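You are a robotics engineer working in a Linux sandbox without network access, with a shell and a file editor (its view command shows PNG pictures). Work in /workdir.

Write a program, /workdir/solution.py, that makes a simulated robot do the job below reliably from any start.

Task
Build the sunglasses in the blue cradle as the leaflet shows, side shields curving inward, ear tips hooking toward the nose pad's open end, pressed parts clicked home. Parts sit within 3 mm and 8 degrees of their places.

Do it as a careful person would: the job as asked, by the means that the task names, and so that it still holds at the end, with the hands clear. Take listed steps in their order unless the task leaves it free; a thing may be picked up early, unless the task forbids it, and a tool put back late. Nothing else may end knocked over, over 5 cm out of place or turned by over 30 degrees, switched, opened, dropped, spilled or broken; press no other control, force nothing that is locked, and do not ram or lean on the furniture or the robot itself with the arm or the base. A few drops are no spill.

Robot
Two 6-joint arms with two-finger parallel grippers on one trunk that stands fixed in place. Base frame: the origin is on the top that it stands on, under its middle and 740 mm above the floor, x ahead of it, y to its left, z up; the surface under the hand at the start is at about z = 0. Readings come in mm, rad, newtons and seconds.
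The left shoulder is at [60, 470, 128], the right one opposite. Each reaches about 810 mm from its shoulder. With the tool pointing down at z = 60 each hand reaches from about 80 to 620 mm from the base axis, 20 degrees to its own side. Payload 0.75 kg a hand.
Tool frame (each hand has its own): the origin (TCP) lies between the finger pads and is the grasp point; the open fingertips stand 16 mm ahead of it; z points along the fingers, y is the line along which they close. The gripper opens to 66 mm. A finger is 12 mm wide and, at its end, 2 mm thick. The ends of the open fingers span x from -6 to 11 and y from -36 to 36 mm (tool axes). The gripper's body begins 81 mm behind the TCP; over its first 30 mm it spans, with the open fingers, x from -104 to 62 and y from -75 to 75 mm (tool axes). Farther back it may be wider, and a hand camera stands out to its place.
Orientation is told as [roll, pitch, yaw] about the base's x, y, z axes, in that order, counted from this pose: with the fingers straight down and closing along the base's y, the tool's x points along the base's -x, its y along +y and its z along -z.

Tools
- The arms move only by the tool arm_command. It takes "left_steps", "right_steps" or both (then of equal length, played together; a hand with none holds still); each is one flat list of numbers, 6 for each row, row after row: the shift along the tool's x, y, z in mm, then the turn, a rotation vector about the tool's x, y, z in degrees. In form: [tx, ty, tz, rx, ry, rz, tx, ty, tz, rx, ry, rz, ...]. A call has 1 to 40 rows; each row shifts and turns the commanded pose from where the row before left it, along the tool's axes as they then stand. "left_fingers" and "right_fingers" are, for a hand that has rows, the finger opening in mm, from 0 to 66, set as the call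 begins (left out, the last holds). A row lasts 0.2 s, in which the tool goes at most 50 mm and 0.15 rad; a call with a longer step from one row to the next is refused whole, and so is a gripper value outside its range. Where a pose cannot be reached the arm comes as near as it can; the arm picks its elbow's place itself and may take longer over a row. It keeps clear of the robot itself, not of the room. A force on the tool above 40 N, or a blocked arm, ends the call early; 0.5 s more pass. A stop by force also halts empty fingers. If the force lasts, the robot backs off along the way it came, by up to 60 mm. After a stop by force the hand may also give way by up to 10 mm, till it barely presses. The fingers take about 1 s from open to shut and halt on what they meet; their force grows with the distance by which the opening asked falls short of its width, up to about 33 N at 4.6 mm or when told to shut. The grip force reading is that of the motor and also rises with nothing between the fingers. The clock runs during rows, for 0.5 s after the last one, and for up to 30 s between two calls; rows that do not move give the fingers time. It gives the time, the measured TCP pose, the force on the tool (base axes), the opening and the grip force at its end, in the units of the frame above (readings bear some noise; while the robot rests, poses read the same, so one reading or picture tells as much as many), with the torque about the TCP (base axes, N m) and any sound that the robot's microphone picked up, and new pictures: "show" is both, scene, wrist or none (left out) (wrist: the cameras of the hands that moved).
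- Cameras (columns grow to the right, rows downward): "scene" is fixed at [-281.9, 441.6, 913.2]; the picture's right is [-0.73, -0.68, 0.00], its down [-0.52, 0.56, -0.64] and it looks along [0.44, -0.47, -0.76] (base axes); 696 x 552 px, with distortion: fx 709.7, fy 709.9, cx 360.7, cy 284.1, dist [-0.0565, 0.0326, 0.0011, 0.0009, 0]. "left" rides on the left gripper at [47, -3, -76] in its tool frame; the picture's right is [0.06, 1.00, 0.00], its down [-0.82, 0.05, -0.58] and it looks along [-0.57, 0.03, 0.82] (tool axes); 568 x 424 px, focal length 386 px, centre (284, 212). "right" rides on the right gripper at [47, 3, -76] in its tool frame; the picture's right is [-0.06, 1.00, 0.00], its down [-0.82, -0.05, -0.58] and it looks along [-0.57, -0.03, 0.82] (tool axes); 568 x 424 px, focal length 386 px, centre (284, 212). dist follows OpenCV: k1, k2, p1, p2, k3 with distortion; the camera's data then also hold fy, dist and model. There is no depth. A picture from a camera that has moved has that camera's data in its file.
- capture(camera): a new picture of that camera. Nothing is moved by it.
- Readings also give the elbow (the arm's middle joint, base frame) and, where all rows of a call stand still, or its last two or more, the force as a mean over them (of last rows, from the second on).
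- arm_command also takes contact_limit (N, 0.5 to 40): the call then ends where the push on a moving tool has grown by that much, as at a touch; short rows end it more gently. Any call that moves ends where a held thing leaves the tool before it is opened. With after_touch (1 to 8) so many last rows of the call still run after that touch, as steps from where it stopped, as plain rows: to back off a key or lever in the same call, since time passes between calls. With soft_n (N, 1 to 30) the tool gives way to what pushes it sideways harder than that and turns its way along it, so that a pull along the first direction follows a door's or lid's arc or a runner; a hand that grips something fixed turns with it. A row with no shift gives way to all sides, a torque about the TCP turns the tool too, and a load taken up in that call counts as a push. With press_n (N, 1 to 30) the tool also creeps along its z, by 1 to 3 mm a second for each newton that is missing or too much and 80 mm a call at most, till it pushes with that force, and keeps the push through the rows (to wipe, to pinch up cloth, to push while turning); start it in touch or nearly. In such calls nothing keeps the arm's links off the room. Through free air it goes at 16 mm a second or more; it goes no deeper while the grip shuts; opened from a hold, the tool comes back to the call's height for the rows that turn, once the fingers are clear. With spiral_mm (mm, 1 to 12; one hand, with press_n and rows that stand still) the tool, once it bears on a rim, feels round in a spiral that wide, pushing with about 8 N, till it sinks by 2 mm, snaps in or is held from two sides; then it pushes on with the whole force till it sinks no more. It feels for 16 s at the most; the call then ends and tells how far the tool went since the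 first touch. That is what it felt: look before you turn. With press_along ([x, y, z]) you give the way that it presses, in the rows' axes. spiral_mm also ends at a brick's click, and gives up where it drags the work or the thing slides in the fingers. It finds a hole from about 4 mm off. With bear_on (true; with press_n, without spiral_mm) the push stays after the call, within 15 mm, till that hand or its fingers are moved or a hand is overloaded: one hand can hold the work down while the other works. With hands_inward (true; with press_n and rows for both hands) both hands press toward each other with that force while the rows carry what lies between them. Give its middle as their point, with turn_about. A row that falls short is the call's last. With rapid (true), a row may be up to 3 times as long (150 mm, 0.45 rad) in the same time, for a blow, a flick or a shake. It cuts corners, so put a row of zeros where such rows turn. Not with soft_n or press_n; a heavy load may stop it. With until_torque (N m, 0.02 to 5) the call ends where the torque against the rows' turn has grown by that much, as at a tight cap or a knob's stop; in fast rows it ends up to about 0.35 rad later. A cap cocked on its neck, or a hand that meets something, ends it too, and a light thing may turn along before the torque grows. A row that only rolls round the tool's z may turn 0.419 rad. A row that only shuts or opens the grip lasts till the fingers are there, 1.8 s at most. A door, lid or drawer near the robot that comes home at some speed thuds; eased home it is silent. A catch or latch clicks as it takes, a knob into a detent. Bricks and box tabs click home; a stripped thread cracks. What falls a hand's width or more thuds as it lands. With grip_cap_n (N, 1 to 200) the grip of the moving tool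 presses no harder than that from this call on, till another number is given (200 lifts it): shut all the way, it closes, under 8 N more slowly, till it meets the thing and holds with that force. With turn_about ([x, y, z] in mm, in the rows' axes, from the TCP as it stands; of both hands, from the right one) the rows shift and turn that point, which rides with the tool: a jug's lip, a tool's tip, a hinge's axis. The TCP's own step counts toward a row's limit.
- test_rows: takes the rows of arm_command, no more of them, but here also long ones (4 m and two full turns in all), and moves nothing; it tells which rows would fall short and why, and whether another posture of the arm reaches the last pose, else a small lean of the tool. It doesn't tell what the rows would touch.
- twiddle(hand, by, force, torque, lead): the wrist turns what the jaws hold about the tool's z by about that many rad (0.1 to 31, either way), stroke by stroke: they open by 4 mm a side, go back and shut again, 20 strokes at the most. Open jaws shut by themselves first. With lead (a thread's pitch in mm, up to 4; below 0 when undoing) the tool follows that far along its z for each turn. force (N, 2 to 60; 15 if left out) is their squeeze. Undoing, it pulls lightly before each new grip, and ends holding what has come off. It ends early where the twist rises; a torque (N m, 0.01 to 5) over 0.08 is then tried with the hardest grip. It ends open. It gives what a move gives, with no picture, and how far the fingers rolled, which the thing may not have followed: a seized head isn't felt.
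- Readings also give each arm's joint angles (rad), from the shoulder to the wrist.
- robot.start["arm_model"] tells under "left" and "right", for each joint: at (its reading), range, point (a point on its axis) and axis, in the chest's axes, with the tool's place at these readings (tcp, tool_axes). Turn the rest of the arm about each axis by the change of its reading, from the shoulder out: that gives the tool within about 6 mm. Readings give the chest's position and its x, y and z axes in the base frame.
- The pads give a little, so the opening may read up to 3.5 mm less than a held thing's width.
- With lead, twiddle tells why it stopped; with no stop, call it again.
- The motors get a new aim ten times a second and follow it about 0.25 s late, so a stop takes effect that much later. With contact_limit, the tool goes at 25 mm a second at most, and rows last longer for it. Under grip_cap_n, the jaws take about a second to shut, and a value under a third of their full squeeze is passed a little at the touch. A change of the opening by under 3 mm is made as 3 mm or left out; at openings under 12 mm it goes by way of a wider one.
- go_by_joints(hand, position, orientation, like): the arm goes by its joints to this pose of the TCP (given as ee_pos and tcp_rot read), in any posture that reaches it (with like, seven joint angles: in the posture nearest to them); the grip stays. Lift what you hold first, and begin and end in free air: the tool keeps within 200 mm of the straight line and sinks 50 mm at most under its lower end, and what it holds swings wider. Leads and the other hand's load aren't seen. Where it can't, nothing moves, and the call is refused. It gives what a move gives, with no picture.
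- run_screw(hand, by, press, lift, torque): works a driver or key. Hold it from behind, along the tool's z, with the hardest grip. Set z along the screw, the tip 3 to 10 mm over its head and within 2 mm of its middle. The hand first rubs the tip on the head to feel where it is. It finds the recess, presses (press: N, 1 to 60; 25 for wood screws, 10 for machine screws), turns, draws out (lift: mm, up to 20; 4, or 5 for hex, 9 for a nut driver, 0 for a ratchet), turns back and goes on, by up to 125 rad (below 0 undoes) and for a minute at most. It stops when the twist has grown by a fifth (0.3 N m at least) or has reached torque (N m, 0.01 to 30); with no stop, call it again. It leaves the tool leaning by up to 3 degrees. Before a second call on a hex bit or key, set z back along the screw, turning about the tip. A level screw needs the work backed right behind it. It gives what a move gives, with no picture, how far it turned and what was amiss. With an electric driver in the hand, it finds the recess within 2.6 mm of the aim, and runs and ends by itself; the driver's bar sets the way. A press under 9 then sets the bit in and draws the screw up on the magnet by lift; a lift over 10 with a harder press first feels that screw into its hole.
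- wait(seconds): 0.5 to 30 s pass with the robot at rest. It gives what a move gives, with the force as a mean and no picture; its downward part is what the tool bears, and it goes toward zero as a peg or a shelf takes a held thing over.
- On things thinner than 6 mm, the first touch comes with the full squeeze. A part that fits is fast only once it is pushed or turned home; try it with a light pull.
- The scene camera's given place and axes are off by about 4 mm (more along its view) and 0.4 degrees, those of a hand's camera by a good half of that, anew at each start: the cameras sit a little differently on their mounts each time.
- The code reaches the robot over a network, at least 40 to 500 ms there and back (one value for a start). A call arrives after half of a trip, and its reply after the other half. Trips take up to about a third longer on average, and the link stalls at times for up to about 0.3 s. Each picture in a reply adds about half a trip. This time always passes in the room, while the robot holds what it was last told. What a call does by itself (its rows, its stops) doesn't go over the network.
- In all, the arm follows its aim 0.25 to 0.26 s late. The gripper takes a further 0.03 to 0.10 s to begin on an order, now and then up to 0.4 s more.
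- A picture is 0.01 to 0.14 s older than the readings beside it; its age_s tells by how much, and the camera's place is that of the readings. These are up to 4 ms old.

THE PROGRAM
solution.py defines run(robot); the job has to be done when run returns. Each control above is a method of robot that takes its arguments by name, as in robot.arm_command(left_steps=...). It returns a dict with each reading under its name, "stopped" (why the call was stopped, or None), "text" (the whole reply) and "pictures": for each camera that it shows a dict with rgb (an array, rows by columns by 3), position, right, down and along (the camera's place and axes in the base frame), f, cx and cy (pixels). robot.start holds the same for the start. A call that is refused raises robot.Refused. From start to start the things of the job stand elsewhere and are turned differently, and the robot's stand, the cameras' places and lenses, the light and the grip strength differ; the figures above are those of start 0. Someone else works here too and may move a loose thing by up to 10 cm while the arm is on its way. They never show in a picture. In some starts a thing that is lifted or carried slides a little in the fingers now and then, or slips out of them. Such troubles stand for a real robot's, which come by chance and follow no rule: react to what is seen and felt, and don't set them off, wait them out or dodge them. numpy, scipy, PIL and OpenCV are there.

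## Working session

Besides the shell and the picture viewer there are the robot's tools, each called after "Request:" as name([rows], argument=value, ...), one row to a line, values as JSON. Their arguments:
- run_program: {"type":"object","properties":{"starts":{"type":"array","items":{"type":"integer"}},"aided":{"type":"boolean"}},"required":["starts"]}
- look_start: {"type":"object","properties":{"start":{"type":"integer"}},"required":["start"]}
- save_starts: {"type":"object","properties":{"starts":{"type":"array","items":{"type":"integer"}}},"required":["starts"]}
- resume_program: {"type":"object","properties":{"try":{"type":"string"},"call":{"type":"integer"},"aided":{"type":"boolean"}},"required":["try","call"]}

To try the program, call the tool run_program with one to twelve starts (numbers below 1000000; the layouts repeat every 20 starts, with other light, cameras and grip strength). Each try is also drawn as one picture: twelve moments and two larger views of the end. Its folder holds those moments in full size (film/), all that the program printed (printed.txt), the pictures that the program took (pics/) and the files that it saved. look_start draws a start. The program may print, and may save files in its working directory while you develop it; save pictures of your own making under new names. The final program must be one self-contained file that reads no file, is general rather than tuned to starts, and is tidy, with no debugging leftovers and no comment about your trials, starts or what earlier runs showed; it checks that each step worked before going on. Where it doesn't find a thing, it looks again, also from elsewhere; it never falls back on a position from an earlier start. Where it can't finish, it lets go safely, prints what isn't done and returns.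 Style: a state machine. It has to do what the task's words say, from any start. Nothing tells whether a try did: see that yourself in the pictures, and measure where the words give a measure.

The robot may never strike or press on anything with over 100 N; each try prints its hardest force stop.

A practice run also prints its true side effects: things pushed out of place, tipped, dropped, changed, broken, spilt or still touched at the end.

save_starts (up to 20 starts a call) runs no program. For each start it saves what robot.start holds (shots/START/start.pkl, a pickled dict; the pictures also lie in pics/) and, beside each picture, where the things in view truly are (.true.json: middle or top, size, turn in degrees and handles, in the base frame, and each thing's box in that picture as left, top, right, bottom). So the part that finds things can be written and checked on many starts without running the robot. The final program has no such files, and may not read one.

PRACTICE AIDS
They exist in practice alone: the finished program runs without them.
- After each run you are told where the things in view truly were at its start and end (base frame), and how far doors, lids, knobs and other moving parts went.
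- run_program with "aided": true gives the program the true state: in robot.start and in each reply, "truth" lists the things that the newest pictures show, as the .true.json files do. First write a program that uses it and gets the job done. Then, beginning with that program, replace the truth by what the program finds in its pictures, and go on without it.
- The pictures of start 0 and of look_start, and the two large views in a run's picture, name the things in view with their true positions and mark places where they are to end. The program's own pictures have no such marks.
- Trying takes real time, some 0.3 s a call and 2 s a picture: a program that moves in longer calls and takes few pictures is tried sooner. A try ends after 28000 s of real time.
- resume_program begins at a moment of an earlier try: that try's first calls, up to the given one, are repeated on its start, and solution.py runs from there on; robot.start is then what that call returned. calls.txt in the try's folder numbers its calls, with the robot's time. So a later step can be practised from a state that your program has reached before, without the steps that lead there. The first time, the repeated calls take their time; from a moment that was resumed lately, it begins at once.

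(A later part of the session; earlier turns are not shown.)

```bash
cd /workdir && wc -l src/*.py && cat src/a_geometry.py
```

```text
  414 src/a_geometry.py
  376 src/b_vision.py
  236 src/c_fit.py
  147 src/d_arm.py
  333 src/e_plan.py
 1506 total
"""Builds the sunglasses in the blue cradle.

Every thing is a small set of convex solids. The hand cameras track the edges of these
solids, which calibrates the arms and locates board, frame and parts. A state machine
then takes each part of the leaflet through find, pick, carry, fit and check.
Lengths are in mm and angles in rad; poses are 4 x 4 matrices.
"""
import functools
import itertools
from dataclasses import dataclass

import cv2
import numpy as np
from scipy.spatial import ConvexHull

X, Y, Z = np.eye(3)
IDENTITY = np.eye(4)
DEG = np.pi / 180


# ---------------------------------------------------------------- poses

def pose(rotation=None, position=(0, 0, 0)):
    m = np.eye(4)
    m[:3, 3] = position
    if rotation is not None:
        m[:3, :3] = rotation
    return m


def shift(*position):
    return pose(position=np.ravel(position))


def turn(vector):
    return cv2.Rodrigues(np.asarray(vector, float))[0]


def turn_vector(rotation):
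    return cv2.Rodrigues(np.ascontiguousarray(rotation))[0].ravel()


def turn_between(a, b):
    """The smallest rotation that takes direction a to direction b."""
    axis = np.cross(a, b)
    if np.linalg.norm(axis) < 1e-6:
        axis = np.cross(a, X if abs(a[0]) < 0.9 else Y)
    return turn(unit(axis) * angle(a, b))


def inverse(m):
    return pose(m[:3, :3].T, -m[:3, :3].T @ m[:3, 3])


def apply(m, points):
    return np.asarray(points, float) @ m[:3, :3].T + m[:3, 3]


def from_twist(v):
    return pose(turn(v[3:]), v[:3])


def to_twist(m):
    return np.r_[m[:3, 3], turn_vector(m[:3, :3])]


def turned_about(point, vector):
    return shift(point) @ pose(turn(vector)) @ shift(-np.asarray(point, float))


def blend(a, b, share):
    return a @ from_twist(share * to_twist(inverse(a) @ b))


def unit(v):
    return np.asarray(v, float) / np.linalg.norm(v)


def angle(a, b):
    return np.arccos(np.clip(unit(a) @ unit(b), -1, 1))


def size(v):
    return float(np.linalg.norm(v))


# ---------------------------------------------------------------- shapes

COLOURS = dict(
    white=(225, 222, 220), cradle=(60, 85, 125), mat=(170, 170, 172), wood=(175, 125, 75),
    table=(160, 105, 62), black=(30, 30, 32), robot=(48, 48, 52), red=(205, 55, 55),
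    blue=(45, 85, 175), green=(60, 160, 80), yellow=(190, 160, 35), orange=(200, 95, 30),
    brown=(75, 48, 30), rim=(215, 180, 135))
MATERIALS = list(COLOURS)
PALETTE = np.array(list(COLOURS.values()), float)


def rectangle(x0, x1, y0, y1, z):
    return np.array([[x0, y0, z], [x1, y0, z], [x1, y1, z], [x0, y1, z]], float)


def centred(half_x, half_y, z, x=0, y=0):
    return rectangle(x - half_x, x + half_x, y - half_y, y + half_y, z)


def upright(x, y0, y1, z0, z1):
    return np.array([[x, y0, z0], [x, y1, z0], [x, y1, z1], [x, y0, z1]], float)


def loft(first, second, material, edges='fsj'):
    """A convex solid between two outlines; edges names those that show: of the first
    outline, of the second, and those that join the two."""
    return np.vstack([first, second]), material, edges


def box(x0, x1, y0, y1, z0, z1, material, edges='fsj'):
    return loft(rectangle(x0, x1, y0, y1, z0), rectangle(x0, x1, y0, y1, z1), material, edges)


def tube(outer0, outer1, inner0, inner1, material):
    def wall(outer, inner, k):
        return np.array([outer[k], outer[k - 1], inner[k - 1], inner[k]])
    return [loft(wall(outer0, inner0, k), wall(outer1, inner1, k), material) for k in range(4)]


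def ring(y, profile, material, count=28):
    r, z = np.array(profile, float).T
    cuts = [np.c_[r * np.cos(a), y + r * np.sin(a), z] for a in np.linspace(0, 2 * np.pi, count + 1)]
    return [loft(a, b, material, 'j') for a, b in zip(cuts, cuts[1:])]


def disc(x, y, radius, z0, z1, material, edges='fs', count=40):
    a = np.arange(count) * 2 * np.pi / count
    rims = [np.c_[x + radius * np.cos(a), y + radius * np.sin(a), np.full(count, z)] for z in (z0, z1)]
    return loft(*rims, material, edges)


def faces(points):
    """The planes of a convex hull, as rows of outward normal and offset."""
    return np.unique(ConvexHull(points).equations.round(5), axis=0)


def distinct(directions):
    """The three axes, and those of the directions that differ from all before them."""
    kept = np.eye(3)
    for direction in directions:
        if np.abs(kept @ direction).max() < np.cos(0.15):
            kept = np.vstack([kept, direction])
    return kept


class Shape:
    """Convex solids, with their face planes and with samples along their visible edges."""

    def __init__(self, solids, spacing=1.5):
        self.corners = [corners for corners, _, _ in solids]
        self.materials = [MATERIALS.index(material) for _, material, _ in solids]
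        self.material, self.vertices = solids[0][1], np.vstack(self.corners)
        self.centres = np.array([c.mean(0) for c in self.corners])
        self.radii = np.array([np.linalg.norm(c - c.mean(0), axis=1).max() for c in self.corners])
        self.planes = [faces(c) for c in self.corners]
        self.starts = np.cumsum([0] + [len(c) for c in self.corners[:-1]])
        self.middle = (self.vertices.min(0) + self.vertices.max(0)) / 2
        self.radius = np.linalg.norm(self.vertices - self.middle, axis=1).max()
        samples = [np.zeros((0, 6))]
        for corners, _, edges in solids:
            n = len(corners) // 2
            pairs = dict(f=[(k, (k + 1) % n) for k in range(n)],
                         s=[(n + k, n + (k + 1) % n) for k in range(n)],
                         j=[(k, n + k) for k in range(n)])
            for i, j in itertools.chain(*(pairs[kind] for kind in edges)):
                run = corners[j] - corners[i]
                if size(run) > 0.8:
                    count = int(np.clip(round(size(run) / spacing), 1, 120))
                    shares = (np.arange(count)[:, None] + 0.5) / count
                    samples.append(np.c_[corners[i] + shares * run, np.tile(unit(run), (count, 1))])
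        self.points, self.tangents = np.hsplit(np.vstack(samples), 2)

    def weight(self):
        """The centre of gravity."""
        return np.average(self.centres, axis=0, weights=[ConvexHull(c).volume for c in self.corners])

    def resting_faces(self):
        """The outward normals of the sides on which the shape lies without tipping."""
        planes, stable = faces(self.vertices), []
        for normal, offset in zip(planes[:, :3], planes[:, 3]):
            height = -(normal @ self.weight + offset)
            slant = np.sqrt(np.maximum(1 - (planes[:, :3] @ normal) ** 2, 0))
            others = slant > 0.03
            inside = -(planes[others, :3] @ (self.weight + height * normal) + planes[others, 3]) / slant[others]
            if inside.min() > 0.15 * height and all(angle(normal, known) > 0.2 for known in stable):
                stable.append(normal)
        return stable

    def falls_back(self, face, down):
        """Whether the shape, let go with this direction down, surely settles on that face."""
        beyond = turn_vector(turn_between(face, down))
        beyond *= 1 + 10 * DEG / max(size(beyond), 1e-6)
        heights = [((self.vertices - self.weight) @ turn(share * beyond) @ face).max() for share in (0, 0.5, 0.9, 1)]
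        return bool((np.diff(heights) >= 0).all())

    def axes(self):
        """The directions of its faces."""
        return distinct(np.vstack(self.planes)[:, :3])

    def runs(self):
        """The directions of the edges that join the outlines of its first solids."""
        return distinct([unit(run) for c in self.corners[:2] for run in c[len(c) // 2:] - c[:len(c) // 2]])

    def spans(self, placed, axes):
        """Where each solid begins and ends along each axis."""
        along = apply(placed, self.vertices) @ axes.T
        return np.minimum.reduceat(along, self.starts), np.maximum.reduceat(along, self.starts)


def gap_between(movers, scene, enough=30.0):
    """A lower bound on the distance between two lists of (shape, pose); below 0 where they overlap."""
    for (first, here), (second, there) in itertools.product(movers, scene):
        if size(apply(here, first.middle) - apply(there, second.middle)) - first.radius - second.radius < enough:
            crossed = np.cross((first.runs @ here[:3, :3].T)[:, None], there[:3, :3].T).reshape(-1, 3)
            axes = np.vstack([first.axes @ here[:3, :3].T, second.axes @ there[:3, :3].T,
                              crossed / np.maximum(np.linalg.norm(crossed, axis=1, keepdims=True), 1e-3)])
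            (low, high), (other_low, other_high) = first.spans(here, axes), second.spans(there, axes)
            enough = min(enough, np.maximum(low[:, None] - other_high, other_low - high[:, None]).max(2).min())
    return enough


def bottom(shape, placed):
    return apply(placed, shape.vertices)[:, 2].min()


def lying(shape, face, yaw, middle, floor):
    """The pose of a shape that lies on one of its sides."""
    placed = pose(turn(yaw * Z) @ turn_between(face, -Z), middle) @ shift(-shape.middle)
    return shift(0, 0, floor - bottom(shape, placed)) @ placed


# The board's and the frame's origin is on the table, under the middle of the frame.
BOARD_TOP = 9.0
BOARD_X, BOARD_Y = (-120, 80), (-250, 250)
RIM_Y, SOCKET_X, SOCKET_Y, STUD_X = 34.0, 4.0, 66.0, 7.5
HOLDER_X, HOLDER_Y, PEG_Y, PEDESTAL_X, PEDESTAL_Y = 35.0, 135.0, 205.0, -75.0, 130.0


def holder_solids():
    """What stands on the board's mat: the cradle and the holders of the parts."""
    solids = [box(-37.3, 37.3, -82.3, 82.3, BOARD_TOP, 17, 'cradle'),
              box(-108, -64.2, -17, 17, BOARD_TOP, 14.3, 'wood'),
              box(-80, -76, -2, 2, 14.3, 19.5, 'wood', '')]
    for s in (-1, 1):
        solids += [box(u * 27.2, u * 35, s * 22, s * 46, 17, 21, 'cradle', '') for u in (-1, 1)]
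        solids += [box(-8, 16, s * 72.7, s * 80, 17, 21, 'cradle', ''),
                   disc(PEDESTAL_X, s * PEDESTAL_Y, 13, BOARD_TOP, 21, 'mat', '', 12),
                   loft(*(centred(11.8, 11.8, z, HOLDER_X, s * PEG_Y) for z in (BOARD_TOP, 14.7)), 'wood'),
                   loft(*(centred(2.8, 1.3, z, HOLDER_X, s * PEG_Y) for z in (14.7, 25)), 'wood', '')]
        solids += tube(*(centred(a, b, z, HOLDER_X, s * HOLDER_Y)
                         for a, b in ((15, 11), (7.7, 4.1)) for z in (BOARD_TOP, 33)), 'wood')
    return solids


def board_shape():
    return Shape([box(*BOARD_X, *BOARD_Y, 0, 7.9, 'wood', ''), box(*BOARD_X, *BOARD_Y, 7.9, 8, 'rim', 's'),
                  box(-115, 75, -245, 245, 8, BOARD_TOP, 'mat', ''), *holder_solids()], 2.5)


def frame_shape():
    solids = [box(2, 13, -12, 12, 17, 23.3, 'white'),
              loft(centred(2.4, 2.4, 23.3, STUD_X), centred(2.4, 2.4, 27.2, STUD_X), 'white'),
              loft(centred(2.4, 2.4, 27.2, STUD_X), centred(1.8, 1.8, 29.7, STUD_X), 'white', 's')]
    for s in (-1, 1):
        def cut(a, b, z):
            return centred(a, b, z, SOCKET_X, s * 66.15)
        solids += ring(s * RIM_Y, [(18.75, 17), (21.45, 17), (21.45, 20.3), (18.75, 20.3)], 'white')
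        solids += ring(s * RIM_Y, [(21.45, 17), (26.5, 17), (26.5, 23.5), (22.8, 23.5), (21.45, 21.2)], 'white')
        solids += tube(cut(9.05, 5.7, 17), cut(9.05, 5.7, 28.2), cut(4.2, 2.25, 17), cut(4.2, 2.25, 28.2), 'white')
        solids += tube(cut(9.05, 5.7, 28.2), cut(9.05, 5.7, 30), cut(4.2, 2.25, 28.2), cut(5.2, 3.2, 30), 'white')
        solids += [box(-4, 12, s * 56, s * 61, 17, 21, 'white', '')]
    return Shape(solids, 2.0)


# A part's origin is the middle of its lower end, and its axes are those of its place.
def lens_shape():
    return Shape([disc(0, 0, 21, 0, 4, 'brown')])


def nose_shape():
    solids = tube(*(centred(half, half, z) for half in (6.05, 2.9) for z in (0, 7)), 'orange')
    solids += [loft(centred(6.05, 6.05, 7), centred(6.05, 6.05, 11), 'orange')]
    solids += [loft(upright(-6, s * 2.2, s * 6, 1.1, 11), upright(-23.4, s * 8, s * 11, 1.1, 11), 'orange', 'sj')
               for s in (-1, 1)]
    return Shape(solids, 1.0)


def temple_shape(colour):
    return Shape([loft(centred(4, 2, 0), centred(4, 2, 10), colour),
                  loft(centred(5.8, 2.25, 10), centred(5.8, 2.25, 76.5), colour),
                  loft(centred(5.8, 2.25, 76.5), centred(4.1, 1.65, 85.5), colour, 'sj'),
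                  loft(centred(3.05, 1.4, 85.5), centred(3.05, 1.4, 100), colour, 'j'),
                  loft(centred(3.05, 1.4, 100), centred(2.4, 1.0, 101), colour, 's')])


def shield_shape():
    solids = tube(*(centred(a, b, z) for a, b in ((9.25, 5.55), (6.9, 3.35)) for z in (0, 22)), 'black')
    for s in (-1, 1):
        root, bend, end = (upright(s * 9.25, -1.45, 1.45, 0, 21.9), upright(s * 17, 2, 4.9, 0, 18.85),
                           upright(s * 24.5, 9.5, 12.3, 0, 8.8))
        solids += [loft(root, bend, 'black', 'j'), loft(bend, end, 'black', 'sj')]
    return Shape(solids)


def tip_shape(colour):
    cuts = [centred(6.45, 4.5, 0), centred(6.45, 4.5, 15), rectangle(-6.7, 4.7, -3.9, 3.9, 26),
            rectangle(-12.5, -1.8, -3.3, 3.3, 37), rectangle(-23, -15.3, -2.7, 2.7, 48)]
    return Shape([loft(a, b, colour) for a, b in zip(cuts, cuts[1:])])


FINGERTIP = np.array([3.4, 0, 15.7])        # middle of the line between the tips, tool frame


def finger_shape(side):
    def cut(back, thickness):
        return rectangle(-1.55 - 0.355 * back, 8.4 + 0.21 * back, side * (0.098 * back - 0.1),
                         side * thickness, FINGERTIP[2] - back)
    a = np.arange(8) * np.pi / 4
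    bulge = [np.c_[21 + 10 * np.cos(a), np.full(8, side * y), 10 * np.sin(a) - 53] for y in (6.5, 27)]
    return Shape([loft(cut(0, 1.55), cut(35, 15.7), 'robot', 'fj'), loft(cut(35, 15.7), cut(55, 26), 'robot', ''),
                  loft(cut(55, 26), cut(76, 28), 'robot', ''), loft(*bulge, 'robot', ''),
                  box(-18, 24, side * 7, side * 28, -82, -58, 'robot', '')], 1.0)


BOARD, HOLDERS, FRAME = board_shape(), Shape(holder_solids()), frame_shape()
TABLE = Shape([box(-150, 800, -700, 700, -30, 0, 'table', '')])
LEAFLET = Shape([loft(centred(96, 210, 0), centred(1, 210, 265, x=38), 'white')], 6.0)
STANDS = Shape([disc(0, 0, 54, 0, 62, 'robot', '', 12), disc(0, 0, 29, 62, 700, 'robot', '', 12),
                *(disc(60, y, radius, 0, top, 'robot', '', 16)
                  for y in (-470, 470) for radius, top in ((114, 18), (76, 170)))])
FINGERS = {side: finger_shape(side) for side in (-1, 1)}
GRIPPER = Shape([box(-22, 24, -75, 75, -108, -81, 'robot'), box(-48, 26, -28, 28, -215, -108, 'robot'),
                 box(24, 62, -12, 12, -94, -66, 'robot'), box(-106, -48, -24, 24, -152, -102, 'robot')], 8.0)
LINK = Shape([box(-28, 28, -28, 28, -300, 20, 'robot', '')])


def fingers_at(tool, gap):
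    return [(FINGERS[side], tool @ shift(0, side * gap / 2, 0)) for side in (-1, 1)]


# ---------------------------------------------------------------- arm geometry

UPPER_ARM, FOREARM, HAND_LENGTH = np.array([59.55, 0, 300]), 300.0, 199.7
JOINT_LOW = np.array([-2.9, -1.0, 0.33, -2.9, 0.25, -2.9])
JOINT_HIGH = np.array([2.9, 1.17, 2.9, 2.9, 2.15, 2.9])
JOINT_FRICTION = np.array([0.0015, 0.008, 0.005, 0.002, 0.003, 0.001])    # rad that a joint trails
JOINT_STIFFNESS = 1000 * np.array([340, 340, 340, 100, 100, 100])       # N mm / rad
TOOL_DOWN = np.diag([-1.0, 1.0, -1.0])


def tool_rotation(yaw, pitch=0.0):
    return turn(yaw * Z) @ turn(pitch * Y) @ TOOL_DOWN


def forward(side, q):
    """Tool pose from joint angles; side is 1 for the left arm and -1 for the right."""
    upper = turn(q[0] * Z) @ turn(q[1] * Y)
    fore = upper @ turn(q[2] * Y)
    tool = fore @ turn(q[3] * Z) @ turn(q[4] * Y) @ turn(q[5] * Z)
    return pose(tool, shoulder(side) + upper @ UPPER_ARM + FOREARM * fore[:, 2] + HAND_LENGTH * tool[:, 2])


def backward(side, tool):
    """Joint angles for a tool pose; beyond its reach the arm comes out straight."""
    wrist = tool[:3, 3] - HAND_LENGTH * tool[:3, 2] - shoulder(side)
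    upper, lean = size(UPPER_ARM), np.arctan2(UPPER_ARM[0], UPPER_ARM[2])
    bend = np.arccos(np.clip((wrist @ wrist - upper ** 2 - FOREARM ** 2) / (2 * upper * FOREARM), -1, 1))
    waist = np.arctan2(wrist[1], wrist[0])
    lift = (np.arctan2(size(wrist[:2]), wrist[2]) - lean
            - np.arctan2(FOREARM * np.sin(bend), upper + FOREARM * np.cos(bend)))
    m = (turn(waist * Z) @ turn((lift + bend + lean) * Y)).T @ tool[:3, :3]
    return np.array([waist, lift, bend + lean, np.arctan2(m[1, 2], m[0, 2]),
                     np.arccos(np.clip(m[2, 2], -1, 1)), np.arctan2(m[2, 1], -m[2, 0])])


def to_spare(joints):
    """How far the joints are from their nearest limit."""
    return np.minimum(joints - JOINT_LOW, JOINT_HIGH - joints).min()


def hand_at(side, tool):
    """The gripper's body and the forearm."""
    q = backward(side, tool)
    wrist = pose(turn(q[0] * Z) @ turn((q[1] + q[2]) * Y), apply(tool, -HAND_LENGTH * Z))
    return [(GRIPPER, tool), (LINK, wrist)]


def shoulder(side):
    return np.array([60.0, 470.0 * side, 128.0])


def camera_mount(side):
    along = unit([-0.5742, 0.0343 * side, 0.818])
    down = unit(np.cross(along, [0.06 * side, 1, 0]))
    return pose(np.c_[np.cross(down, along), down, along], (47.15, -2.75 * side, -76.35))


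MOUNTS = {side: camera_mount(side) for side in (-1, 1)}


def looking_at(target, distance, yaw, pitch):
    """The tool pose from which a hand camera has a point in the middle of its picture."""
    mount = MOUNTS[1] @ shift(0, 0, distance)
    return pose(tool_rotation(yaw, pitch), target) @ shift(-mount[:3, 3] * (1, 0, 1))
```

```bash
cd /workdir && cat src/b_vision.py
```

```text
# ---------------------------------------------------------------- pictures and edges

def cast(scene, rays):
    """What each camera ray meets first in a list of (shape, pose in the camera):
    its depth, the index in the list, the material and the surface normal."""
    depth, normal = np.full(len(rays), 1e4), np.zeros((len(rays), 3))
    body, material = np.full(len(rays), -1), np.full(len(rays), -1)
    directions = rays / np.linalg.norm(rays, axis=1, keepdims=True)
    for index, (shape, placed) in enumerate(scene):
        origin, local = inverse(placed)[:3, 3], rays @ placed[:3, :3]
        centres = apply(placed, shape.centres)
        near = (directions @ centres.T) ** 2 >= (centres ** 2).sum(1) - shape.radii ** 2
        for solid in np.nonzero(near.any(0))[0]:
            chosen, planes = np.nonzero(near[:, solid])[0], shape.planes[solid]
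            slope = local[chosen] @ planes[:, :3].T
            slope[np.abs(slope) < 1e-12] = 1e-12
            reach = -(planes[:, :3] @ origin + planes[:, 3]) / slope
            entries = np.where(slope < 0, reach, -1e9)
            enter, leave = entries.max(1), np.where(slope > 0, reach, 1e9).min(1)
            hit = (enter <= leave) & (enter > 0) & (enter < depth[chosen])
            met = chosen[hit]
            depth[met], body[met], material[met] = enter[hit], index, shape.materials[solid]
            normal[met] = planes[entries[hit].argmax(1), :3] @ placed[:3, :3].T
    return depth, body, material, normal


# Mean and spread of log(red / green), log(green / blue) and log brightness, by material.
TONES = dict(
    mat=((0, 0, -0.1), (0.05, 0.05, 0.33)), cradle=((-0.21, -0.21, -0.6), (0.07, 0.06, 0.33)),
    table=((0.27, 0.33, -0.45), (0.07, 0.08, 0.35)), black=((0, -0.03, -1.6), (0.08, 0.08, 0.4)),
    red=((0.85, 0.11, -0.7), (0.3, 0.1, 0.45)), blue=((-0.35, -0.5, -0.75), (0.17, 0.11, 0.45)),
    green=((-0.68, 0.53, -0.7), (0.18, 0.13, 0.45)), yellow=((0.19, 1.1, -0.7), (0.08, 0.28, 0.45)),
    orange=((0.56, 0.72, -0.6), (0.11, 0.18, 0.5)), brown=((0.22, 0.22, -1.15), (0.1, 0.13, 0.3)))

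ALIKE = dict(black=('black', 'robot'), mat=('mat', 'white'), table=('table', 'wood', 'rim'))


def look_alike(materials, material):
    """Which of the materials may pass for the given one in a picture."""
    return np.isin(materials, [MATERIALS.index(name) for name in ALIKE.get(material, (material,))])


def grown(mask, pixels):
    return cv2.dilate(mask.astype(np.uint8), np.ones((2 * pixels + 1,) * 2)) > 0


@dataclass
class Edges:
    """Visible edge samples of a shape: points in its frame, their normals in the picture,
    and the materials to either side."""
    points: np.ndarray
    normals: np.ndarray
    materials: np.ndarray

    def where(self, chosen):
        return Edges(self.points[chosen], self.normals[chosen], self.materials[chosen])

    @property
    def outline(self):
        return self.materials[:, 0] != self.materials[:, 1]


class Picture:
    """A hand camera's picture, with the readings of that hand."""

    def __init__(self, data, side, reading, gap):
        self.rgb = np.asarray(data['rgb'])[..., :3]
        self.smooth = cv2.GaussianBlur(np.sqrt(self.rgb.astype(np.float32)), (0, 0), 0.7)
        self.height, self.width = self.rgb.shape[:2]
        self.focal, self.centre = data['f'], np.array([data['cx'], data['cy']]) - 0.5
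        self.side, self.reading, self.gap = side, reading, gap
        self.camera, self.shows_board = None, False         # the camera's pose on the board

    def misfits(self):
        logs = np.log(cv2.GaussianBlur(self.rgb.astype(np.float32), (0, 0), 0.8) + 6)
        brightness = logs.mean(2) - np.percentile(logs.mean(2), 72) - 0.25
        tone = np.dstack([-np.diff(logs, axis=2), np.maximum(brightness, -1.8)])
        return {name: 4 * np.log1p((((tone - np.float32(mean)) / np.float32(spread)) ** 2).sum(2) / 5)
                + np.log(np.prod(spread)) for name, (mean, spread) in TONES.items()}

    def likeness(self, material, window=np.s_[:, :], behind=None):
        """For each pixel, from -1 where it surely shows something else to 1 where it shows the material.
        Given the materials behind, other rivals count as unlikely."""
        rivals = []
        for name in TONES.keys() - {material}:
            expected = 1 if behind is None else grown(look_alike(behind, name) | (behind < 0), 3)
            rivals.append(self.misfits[name][window] + 5 * (1 - expected))
        return np.tanh((np.min(rivals, axis=0) - self.misfits[material][window]) / 2).astype(np.float32)

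    def project(self, points):
        return points[:, :2] / np.maximum(points[:, 2:], 1) * self.focal + self.centre

    def rays(self, pixels):
        return np.c_[(np.asarray(pixels) - self.centre) / self.focal, np.ones(len(pixels))]

    def contains(self, pixels, border=4):
        return ((pixels > border) & (pixels < (self.width - 1 - border, self.height - 1 - border))).all(1)

    def edges(self, scene, index):
        shape, placed = scene[index]
        points = apply(placed, shape.points)
        pixels = self.project(points)
        along = self.project(points + 0.1 * shape.tangents @ placed[:3, :3].T) - pixels
        length = np.linalg.norm(along, axis=1)
        seen = (points[:, 2] > 15) & self.contains(pixels) & (length * points[:, 2] > 0.025 * self.focal)
        own, depth, pixels = shape.points[seen], points[seen, 2], pixels[seen]
        normals = along[seen] @ [[0, 1], [-1, 0]] / length[seen, None]
        probes = np.vstack([pixels + offset * normals for offset in (-0.3, 0.3, -2, 2)])
        met, body, material, facing = (a.reshape(4, len(own), *a.shape[1:]) for a in cast(scene, self.rays(probes)))
        visible = ((np.abs(met[:2] - depth) < 1.2) & (body[:2] == index)).any(0) & (met[:2].min(0) > depth - 1.2)
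        marked = (material[0] != material[1]) | ((facing[0] * facing[1]).sum(1) < 0.8) | (np.abs(met[0] - met[1]) > 3)
        clean = (material[:2] == material[2:]).all(0)
        return Edges(own, normals, material[:2].T).where(visible & marked & clean)

    def contrasts(self, edges):
        """The direction in colour of the step across each edge; zero where that is not known."""
        step = np.sqrt(PALETTE[edges.materials[:, 1]]) - np.sqrt(PALETTE[edges.materials[:, 0]])
        length = np.linalg.norm(step, axis=1, keepdims=True)
        known = (length > 1.5) & (edges.materials >= 0).all(1, keepdims=True)
        return known * step / np.maximum(length, 1e-6)

    def match(self, edges, placed, radius):
        """How far along its normal the picture shows each edge, and how clearly (0 to 1)."""
        count = len(edges.points)
        if not count:
            return np.zeros(0), np.zeros(0)
        pixels, normals = self.project(apply(placed, edges.points)), edges.normals
        steps = np.arange(-radius - 1, radius + 1.01, 0.5)
        profile = 0
        for aside in (-1, 0, 1):
            grid = (pixels + aside * normals @ [[0, 1], [-1, 0]])[:, None] + steps[:, None] * normals[:, None]
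            profile = profile + cv2.remap(self.smooth, grid.astype(np.float32), None, cv2.INTER_LINEAR,
                                          borderMode=cv2.BORDER_REPLICATE) / 3
        slope, steps = profile[:, 2:] - profile[:, :-2], steps[1:-1]
        strength, contrast = np.linalg.norm(slope, axis=2), self.contrasts(edges)
        agrees = ((slope * contrast[:, None]).sum(2) > 0.3 * strength) | ~contrast.any(1)[:, None]
        peak = np.pad((strength[:, 1:-1] >= strength[:, :-2]) & (strength[:, 1:-1] > strength[:, 2:]), ((0, 0), (1, 1)))
        merit = peak * agrees * np.sqrt(strength) * np.exp(-0.5 * (steps / (0.8 * radius)) ** 2)
        rows, best = np.arange(count), np.clip(merit.argmax(1), 1, len(steps) - 2)
        before, top, after = (strength[rows, best + k] for k in (-1, 0, 1))
        fine = np.clip(0.5 * (before - after) / np.minimum(before - 2 * top + after, -1e-6), -0.5, 0.5)
        return steps[best] + 0.5 * fine, (merit[rows, best] > 0) * np.clip((top - 0.08) / 0.6, 0, 1)

    def equations(self, edges, placed, radius, samples=50):
        """Normal equations for the twist, in the shape's own frame, that lays its edges on the picture's.
        Neighbouring samples err alike, so all together count as no more than so many samples."""
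        if radius > 3:
            edges = edges.where(edges.outline)
        offsets, clarity = self.match(edges, placed, radius)
        points = apply(placed, edges.points)
        gradient = np.c_[edges.normals, -(edges.normals * points[:, :2]).sum(1) / points[:, 2]]
        gradient = (gradient * self.focal / points[:, 2:]) @ placed[:3, :3]
        jacobian = np.c_[gradient, np.cross(edges.points, gradient)]
        weight = clarity ** 2 / (1 + (3 * offsets / radius) ** 2) * np.where(edges.outline, 1, 0.4)
        weight *= min(1, samples / max(weight.sum(), 1)) / (0.25 * radius) ** 2
        return jacobian.T @ (weight[:, None] * jacobian), jacobian.T @ (weight * offsets)

    def agreement(self, edges, placed, within=1.0):
        """For each edge sample, whether the picture shows it in its place."""
        offsets, clarity = self.match(edges, placed, 2)
        return (np.abs(offsets) < within) & (clarity > 0.1)

    def best_offset(self, edges, placed, reach, turns=(0,), scales=(1,)):
        """Searches the picture for an outline; gives the pixels where its samples fit best."""
        contrast = self.contrasts(edges).astype(np.float32)
        pixels = self.project(apply(placed, edges.points))
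        slack, half = 20, int(reach) // 2
        border = 2 * (half + slack) + 2
        blurred = cv2.GaussianBlur(self.smooth, (0, 0), 2.0)
        dx, dy = (np.pad(cv2.Sobel(blurred, cv2.CV_32F, *order) / 8, ((border, border), (border, border), (0, 0)))
                  [::2, ::2] for order in ((1, 0), (0, 1)))
        useful = np.nonzero(contrast.any(1))[0]
        useful = useful[np.unique(np.round(pixels[useful] / 5), axis=0, return_index=True)[1]]
        if len(useful) < 6:
            return pixels
        maps = []
        for k in useful:
            u, v = np.round((pixels[k] + border) / 2).astype(int)
            window = np.s_[v - half - slack:v + half + slack + 1, u - half - slack:u + half + slack + 1]
            maps.append(np.clip((dx[window] * edges.normals[k, 0] + dy[window] * edges.normals[k, 1]) @ contrast[k],
                                -0.15, 0.35))
        middle, best = pixels[useful].mean(0), (-np.inf, pixels)
        for rotation, scale in itertools.product(turns, scales):
            moved = (pixels - middle) @ turn(rotation * Z)[:2, :2].T * scale + middle
            starts = np.clip(np.round((moved - pixels)[useful] / 2).astype(int), -slack, slack) + slack
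            total = sum(m[v:v + 2 * half + 1, u:u + 2 * half + 1] for m, (u, v) in zip(maps, starts))
            if total.max() > best[0]:
                row, column = np.unravel_index(total.argmax(), total.shape)
                best = total.max(), moved + 2 * (np.array([column, row]) - half)
        return best[1]

    def point_equations(self, own, placed, pixels, spread):
        """Normal equations for the twist that brings a shape's points to the given pixels."""
        points = apply(placed, own)
        matrix, vector = np.zeros((6, 6)), np.zeros(6)
        for axis in (0, 1):
            gradient = np.c_[np.tile(np.eye(2)[axis], (len(own), 1)), -points[:, axis] / points[:, 2]]
            gradient = (gradient * self.focal / points[:, 2:]) @ placed[:3, :3]
            jacobian = np.c_[gradient, np.cross(own, gradient)]
            matrix += jacobian.T @ jacobian
            vector += jacobian.T @ (pixels - self.project(points))[:, axis]
        return matrix / (len(own) * spread ** 2), vector / (len(own) * spread ** 2)

    def silhouette(self, scene, scale=1.0, corner=(0, 0), extent=None):
        """The pixels that a scene covers, in a window of the picture drawn at a scale."""
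        width, height = extent or (self.width, self.height)
        mask = np.zeros((height, width), np.uint8)
        for shape, placed in scene:
            for corners in shape.corners:
                points = apply(placed, corners)
                front, behind = points[points[:, 2] >= 5], points[points[:, 2] < 5]
                if len(front):
                    cuts = [a + (b - a) * (a[2] - 5) / (a[2] - b[2]) for a in front for b in behind]
                    pixels = (self.project(np.vstack([front, *cuts])) - corner + 0.5) * scale - 0.5
                    hull = cv2.convexHull(np.round(pixels * 8).astype(np.int32))
                    cv2.fillConvexPoly(mask, hull, 1, shift=3)
        return mask > 0


def seen_from(camera, scene):
    view = inverse(camera)
    return [(shape, view @ placed) for shape, placed in scene]


# ---------------------------------------------------------------- calibration

class Calibration:
    """A Kalman filter over what the readings do not tell: for each arm the zeros of its joints,
    the seat of its camera and the play that is left, and the places of board and frame."""
    JOINTS, SEAT, PLAY = ({1: slice(k, k + 6), -1: slice(k + 18, k + 24)} for k in (0, 6, 12))
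    BOARD, FRAME = slice(36, 42), slice(42, 48)
    PLAY_SPREAD = np.array([0.4, 0.4, 0.4, 0.004, 0.004, 0.003])
    BOARD_SPREAD = np.array([50, 50, 0.2, 1e-4, 1e-4, 0.2])

    def __init__(self):
        arm = np.r_[0.025, 0.02, 0.02, 0.05, 0.04, 0.04, 1.5, 1.5, 2.2, [0.005] * 3, self.PLAY_SPREAD]
        spread = np.r_[arm, arm, self.BOARD_SPREAD, 0.3, 0.3, 0.05, 1e-4, 1e-4, 0.005]
        self.state, self.covariance = np.zeros(48), np.diag(spread ** 2)
        self.origin = np.eye(4)
        self.posture = {}

    def tool(self, side, reading, state=None):
        """Where the tool truly is at a reading."""
        state = self.state if state is None else state
        return forward(side, backward(side, reading) + state[self.JOINTS[side]]) @ from_twist(state[self.PLAY[side]])

    def joints(self, side, tool):
        """The joint readings at which the tool truly has this pose."""
        return backward(side, tool @ inverse(from_twist(self.state[self.PLAY[side]]))) - self.state[self.JOINTS[side]]

    def mount(self, side, state=None):
        return MOUNTS[side] @ from_twist((self.state if state is None else state)[self.SEAT[side]])

    def board(self, state=None):
        return self.origin @ from_twist((self.state if state is None else state)[self.BOARD])

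    def frame(self, state=None):
        return self.board(state) @ from_twist((self.state if state is None else state)[self.FRAME])

    def loosen(self, block, spread):
        self.covariance[block, block] += np.diag(np.square(spread))

    def after_contact(self, slide=1.0):
        """A push may have shifted the board on the table and the frame in its cradle."""
        self.loosen(self.BOARD, [slide, slide, 0, 0, 0, slide / 200])
        self.loosen(self.FRAME, [0.3, 0.3, 0, 0, 0, 0.004])

    def moved(self, side, reading):
        """The play found in one posture says less about another, the more the two differ."""
        joints, block = backward(side, reading), self.PLAY[side]
        kept = 0.9 * np.exp(-size(joints - self.posture.get(side, joints)) / 0.5)
        self.posture[side] = joints
        self.state[block] *= kept
        self.covariance[block] *= kept
        self.covariance[:, block] *= kept
        self.loosen(block, self.PLAY_SPREAD * np.sqrt(1 - kept ** 2))

    def in_camera(self, picture, state):
        """The poses of board, frame and tool in a picture's camera."""
        hand = inverse(self.mount(picture.side, state))
        view = hand @ inverse(self.tool(picture.side, picture.reading, state))
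        return dict(board=view @ self.board(state), frame=view @ self.frame(state), hand=hand)

    def jacobians(self, picture, state):
        at = self.in_camera(picture, state)
        result = {name: np.zeros((6, 48)) for name in at}
        for k in np.r_[self.JOINTS[picture.side], self.SEAT[picture.side], self.PLAY[picture.side], 36:48]:
            nudged = self.in_camera(picture, state + 1e-4 * np.eye(48)[k])
            for name in at:
                result[name][:, k] = to_twist(inverse(at[name]) @ nudged[name]) / 1e-4
        return result

    def solve(self, state, jacobians, equations):
        """One Gauss-Newton step from state, for equations given as (carrier, matrix, vector)."""
        information = np.linalg.inv(self.covariance)
        vector = information @ (self.state - state)
        for name, matrix, part in equations:
            information = information + jacobians[name].T @ matrix @ jacobians[name]
            vector = vector + jacobians[name].T @ part
        covariance = np.linalg.inv(information)
        return state + covariance @ vector, (covariance + covariance.T) / 2

    def see_fingers(self, picture):
        """Finds the camera's seat from the outline of the open fingers."""
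        state = self.state
        jacobians = self.jacobians(picture, state)
        for radius in (0, 6, 4, 3, 2, 2):
            hand = self.in_camera(picture, state)['hand']
            scene = fingers_at(hand, picture.gap)
            found = [picture.edges(scene, k) for k in (0, 1)]
            edges = Edges(np.vstack([e.points + [0, s * picture.gap / 2, 0] for e, s in zip(found, (-1, 1))]),
                          np.vstack([e.normals for e in found]), np.vstack([e.materials for e in found]))
            edges = edges.where(edges.outline)
            edges.materials[edges.materials < 0] = MATERIALS.index('mat')
            if radius:
                equations = picture.equations(edges, hand, radius, 20)
            else:
                pixels = picture.best_offset(edges, hand, 24, scales=(0.96, 0.98, 1, 1.02, 1.04))
                equations = picture.point_equations(edges.points, hand, pixels, 1.0)
            state, covariance = self.solve(state, jacobians, [('hand', *equations)])
        fits = picture.agreement(edges, self.in_camera(picture, state)['hand']).mean() > 0.7
        if fits:
            self.state, self.covariance = state, covariance
        return fits

    def fit_board(self, picture, standing, held, search):
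        """Fits the edges of board and frame, first searching so many pixels around. Gives the share
        of their outline that then agrees, its number of samples, the state and the covariance."""
        state, names = self.state, ('board', 'frame')
        for radius in ((0, 8, 6, 4, 3, 2, 2) if search else (5, 3, 2, 2)):
            at = self.in_camera(picture, state)
            if radius not in (2, 4, 6):
                scene = [(BOARD, at['board']), (FRAME, at['frame']), *fingers_at(at['hand'], picture.gap),
                         *seen_from(inverse(at['board']), standing), *seen_from(inverse(at['hand']), held)]
                edges = {name: picture.edges(scene, k) for k, name in enumerate(names)}
                jacobians = self.jacobians(picture, state)
                if sum(e.outline.sum() for e in edges.values()) < 20:
                    return 0.0, 0, self.state, self.covariance
            if radius:
                equations = [(name, *picture.equations(edges[name], at[name], radius)) for name in names]
            else:
                both = Edges(*(np.vstack([getattr(e, field) for e in edges.values()])
                               for field in ('points', 'normals', 'materials')))
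                pixels = picture.best_offset(both, at['board'], search, np.arange(-4, 5, 2) * DEG * search / 50,
                                             1 + np.array([-0.04, 0, 0.04]) * search / 50)
                equations = [('board', *picture.point_equations(both.points, at['board'], pixels, 1.0))]
            state, covariance = self.solve(state, jacobians, equations)
        at = self.in_camera(picture, state)
        agreed = np.hstack([picture.agreement(e.where(e.outline), at[name]) for name, e in edges.items()])
        return agreed.mean(), len(agreed), state, covariance

    def see_board(self, picture, standing, held):
        """Takes a picture into the filter, given what stands around (poses on the board) and what the
        hand holds (poses in the tool). Searches wider, and lets the board have slid, only where it must."""
        self.moved(picture.side, picture.reading)
        before, best = self.covariance, (0.55, None)
        for search, slide, doubt in ((0, 0, 0), (24, 0, 0.05), (50, 6, 0.12)):
            self.covariance = before.copy()
            self.loosen(self.BOARD, [slide, slide, 0, 0, 0, slide / 200])
            share, count, *estimate = self.fit_board(picture, standing, held, search)
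            if share - doubt > best[0]:
                best = share - doubt, estimate
            if not count or best[0] > 0.75:
                break
        self.state, self.covariance = best[1] or (self.state, before)
        picture.shows_board = best[1] is not None
        picture.camera = inverse(self.in_camera(picture, self.state)['board'])

    def place_board(self, placed):
        """Forgets where the board was and starts from a guess."""
        self.origin, self.state[self.BOARD] = placed, 0
        self.covariance[self.BOARD], self.covariance[:, self.BOARD] = 0, 0
        self.loosen(self.BOARD, self.BOARD_SPREAD)
```

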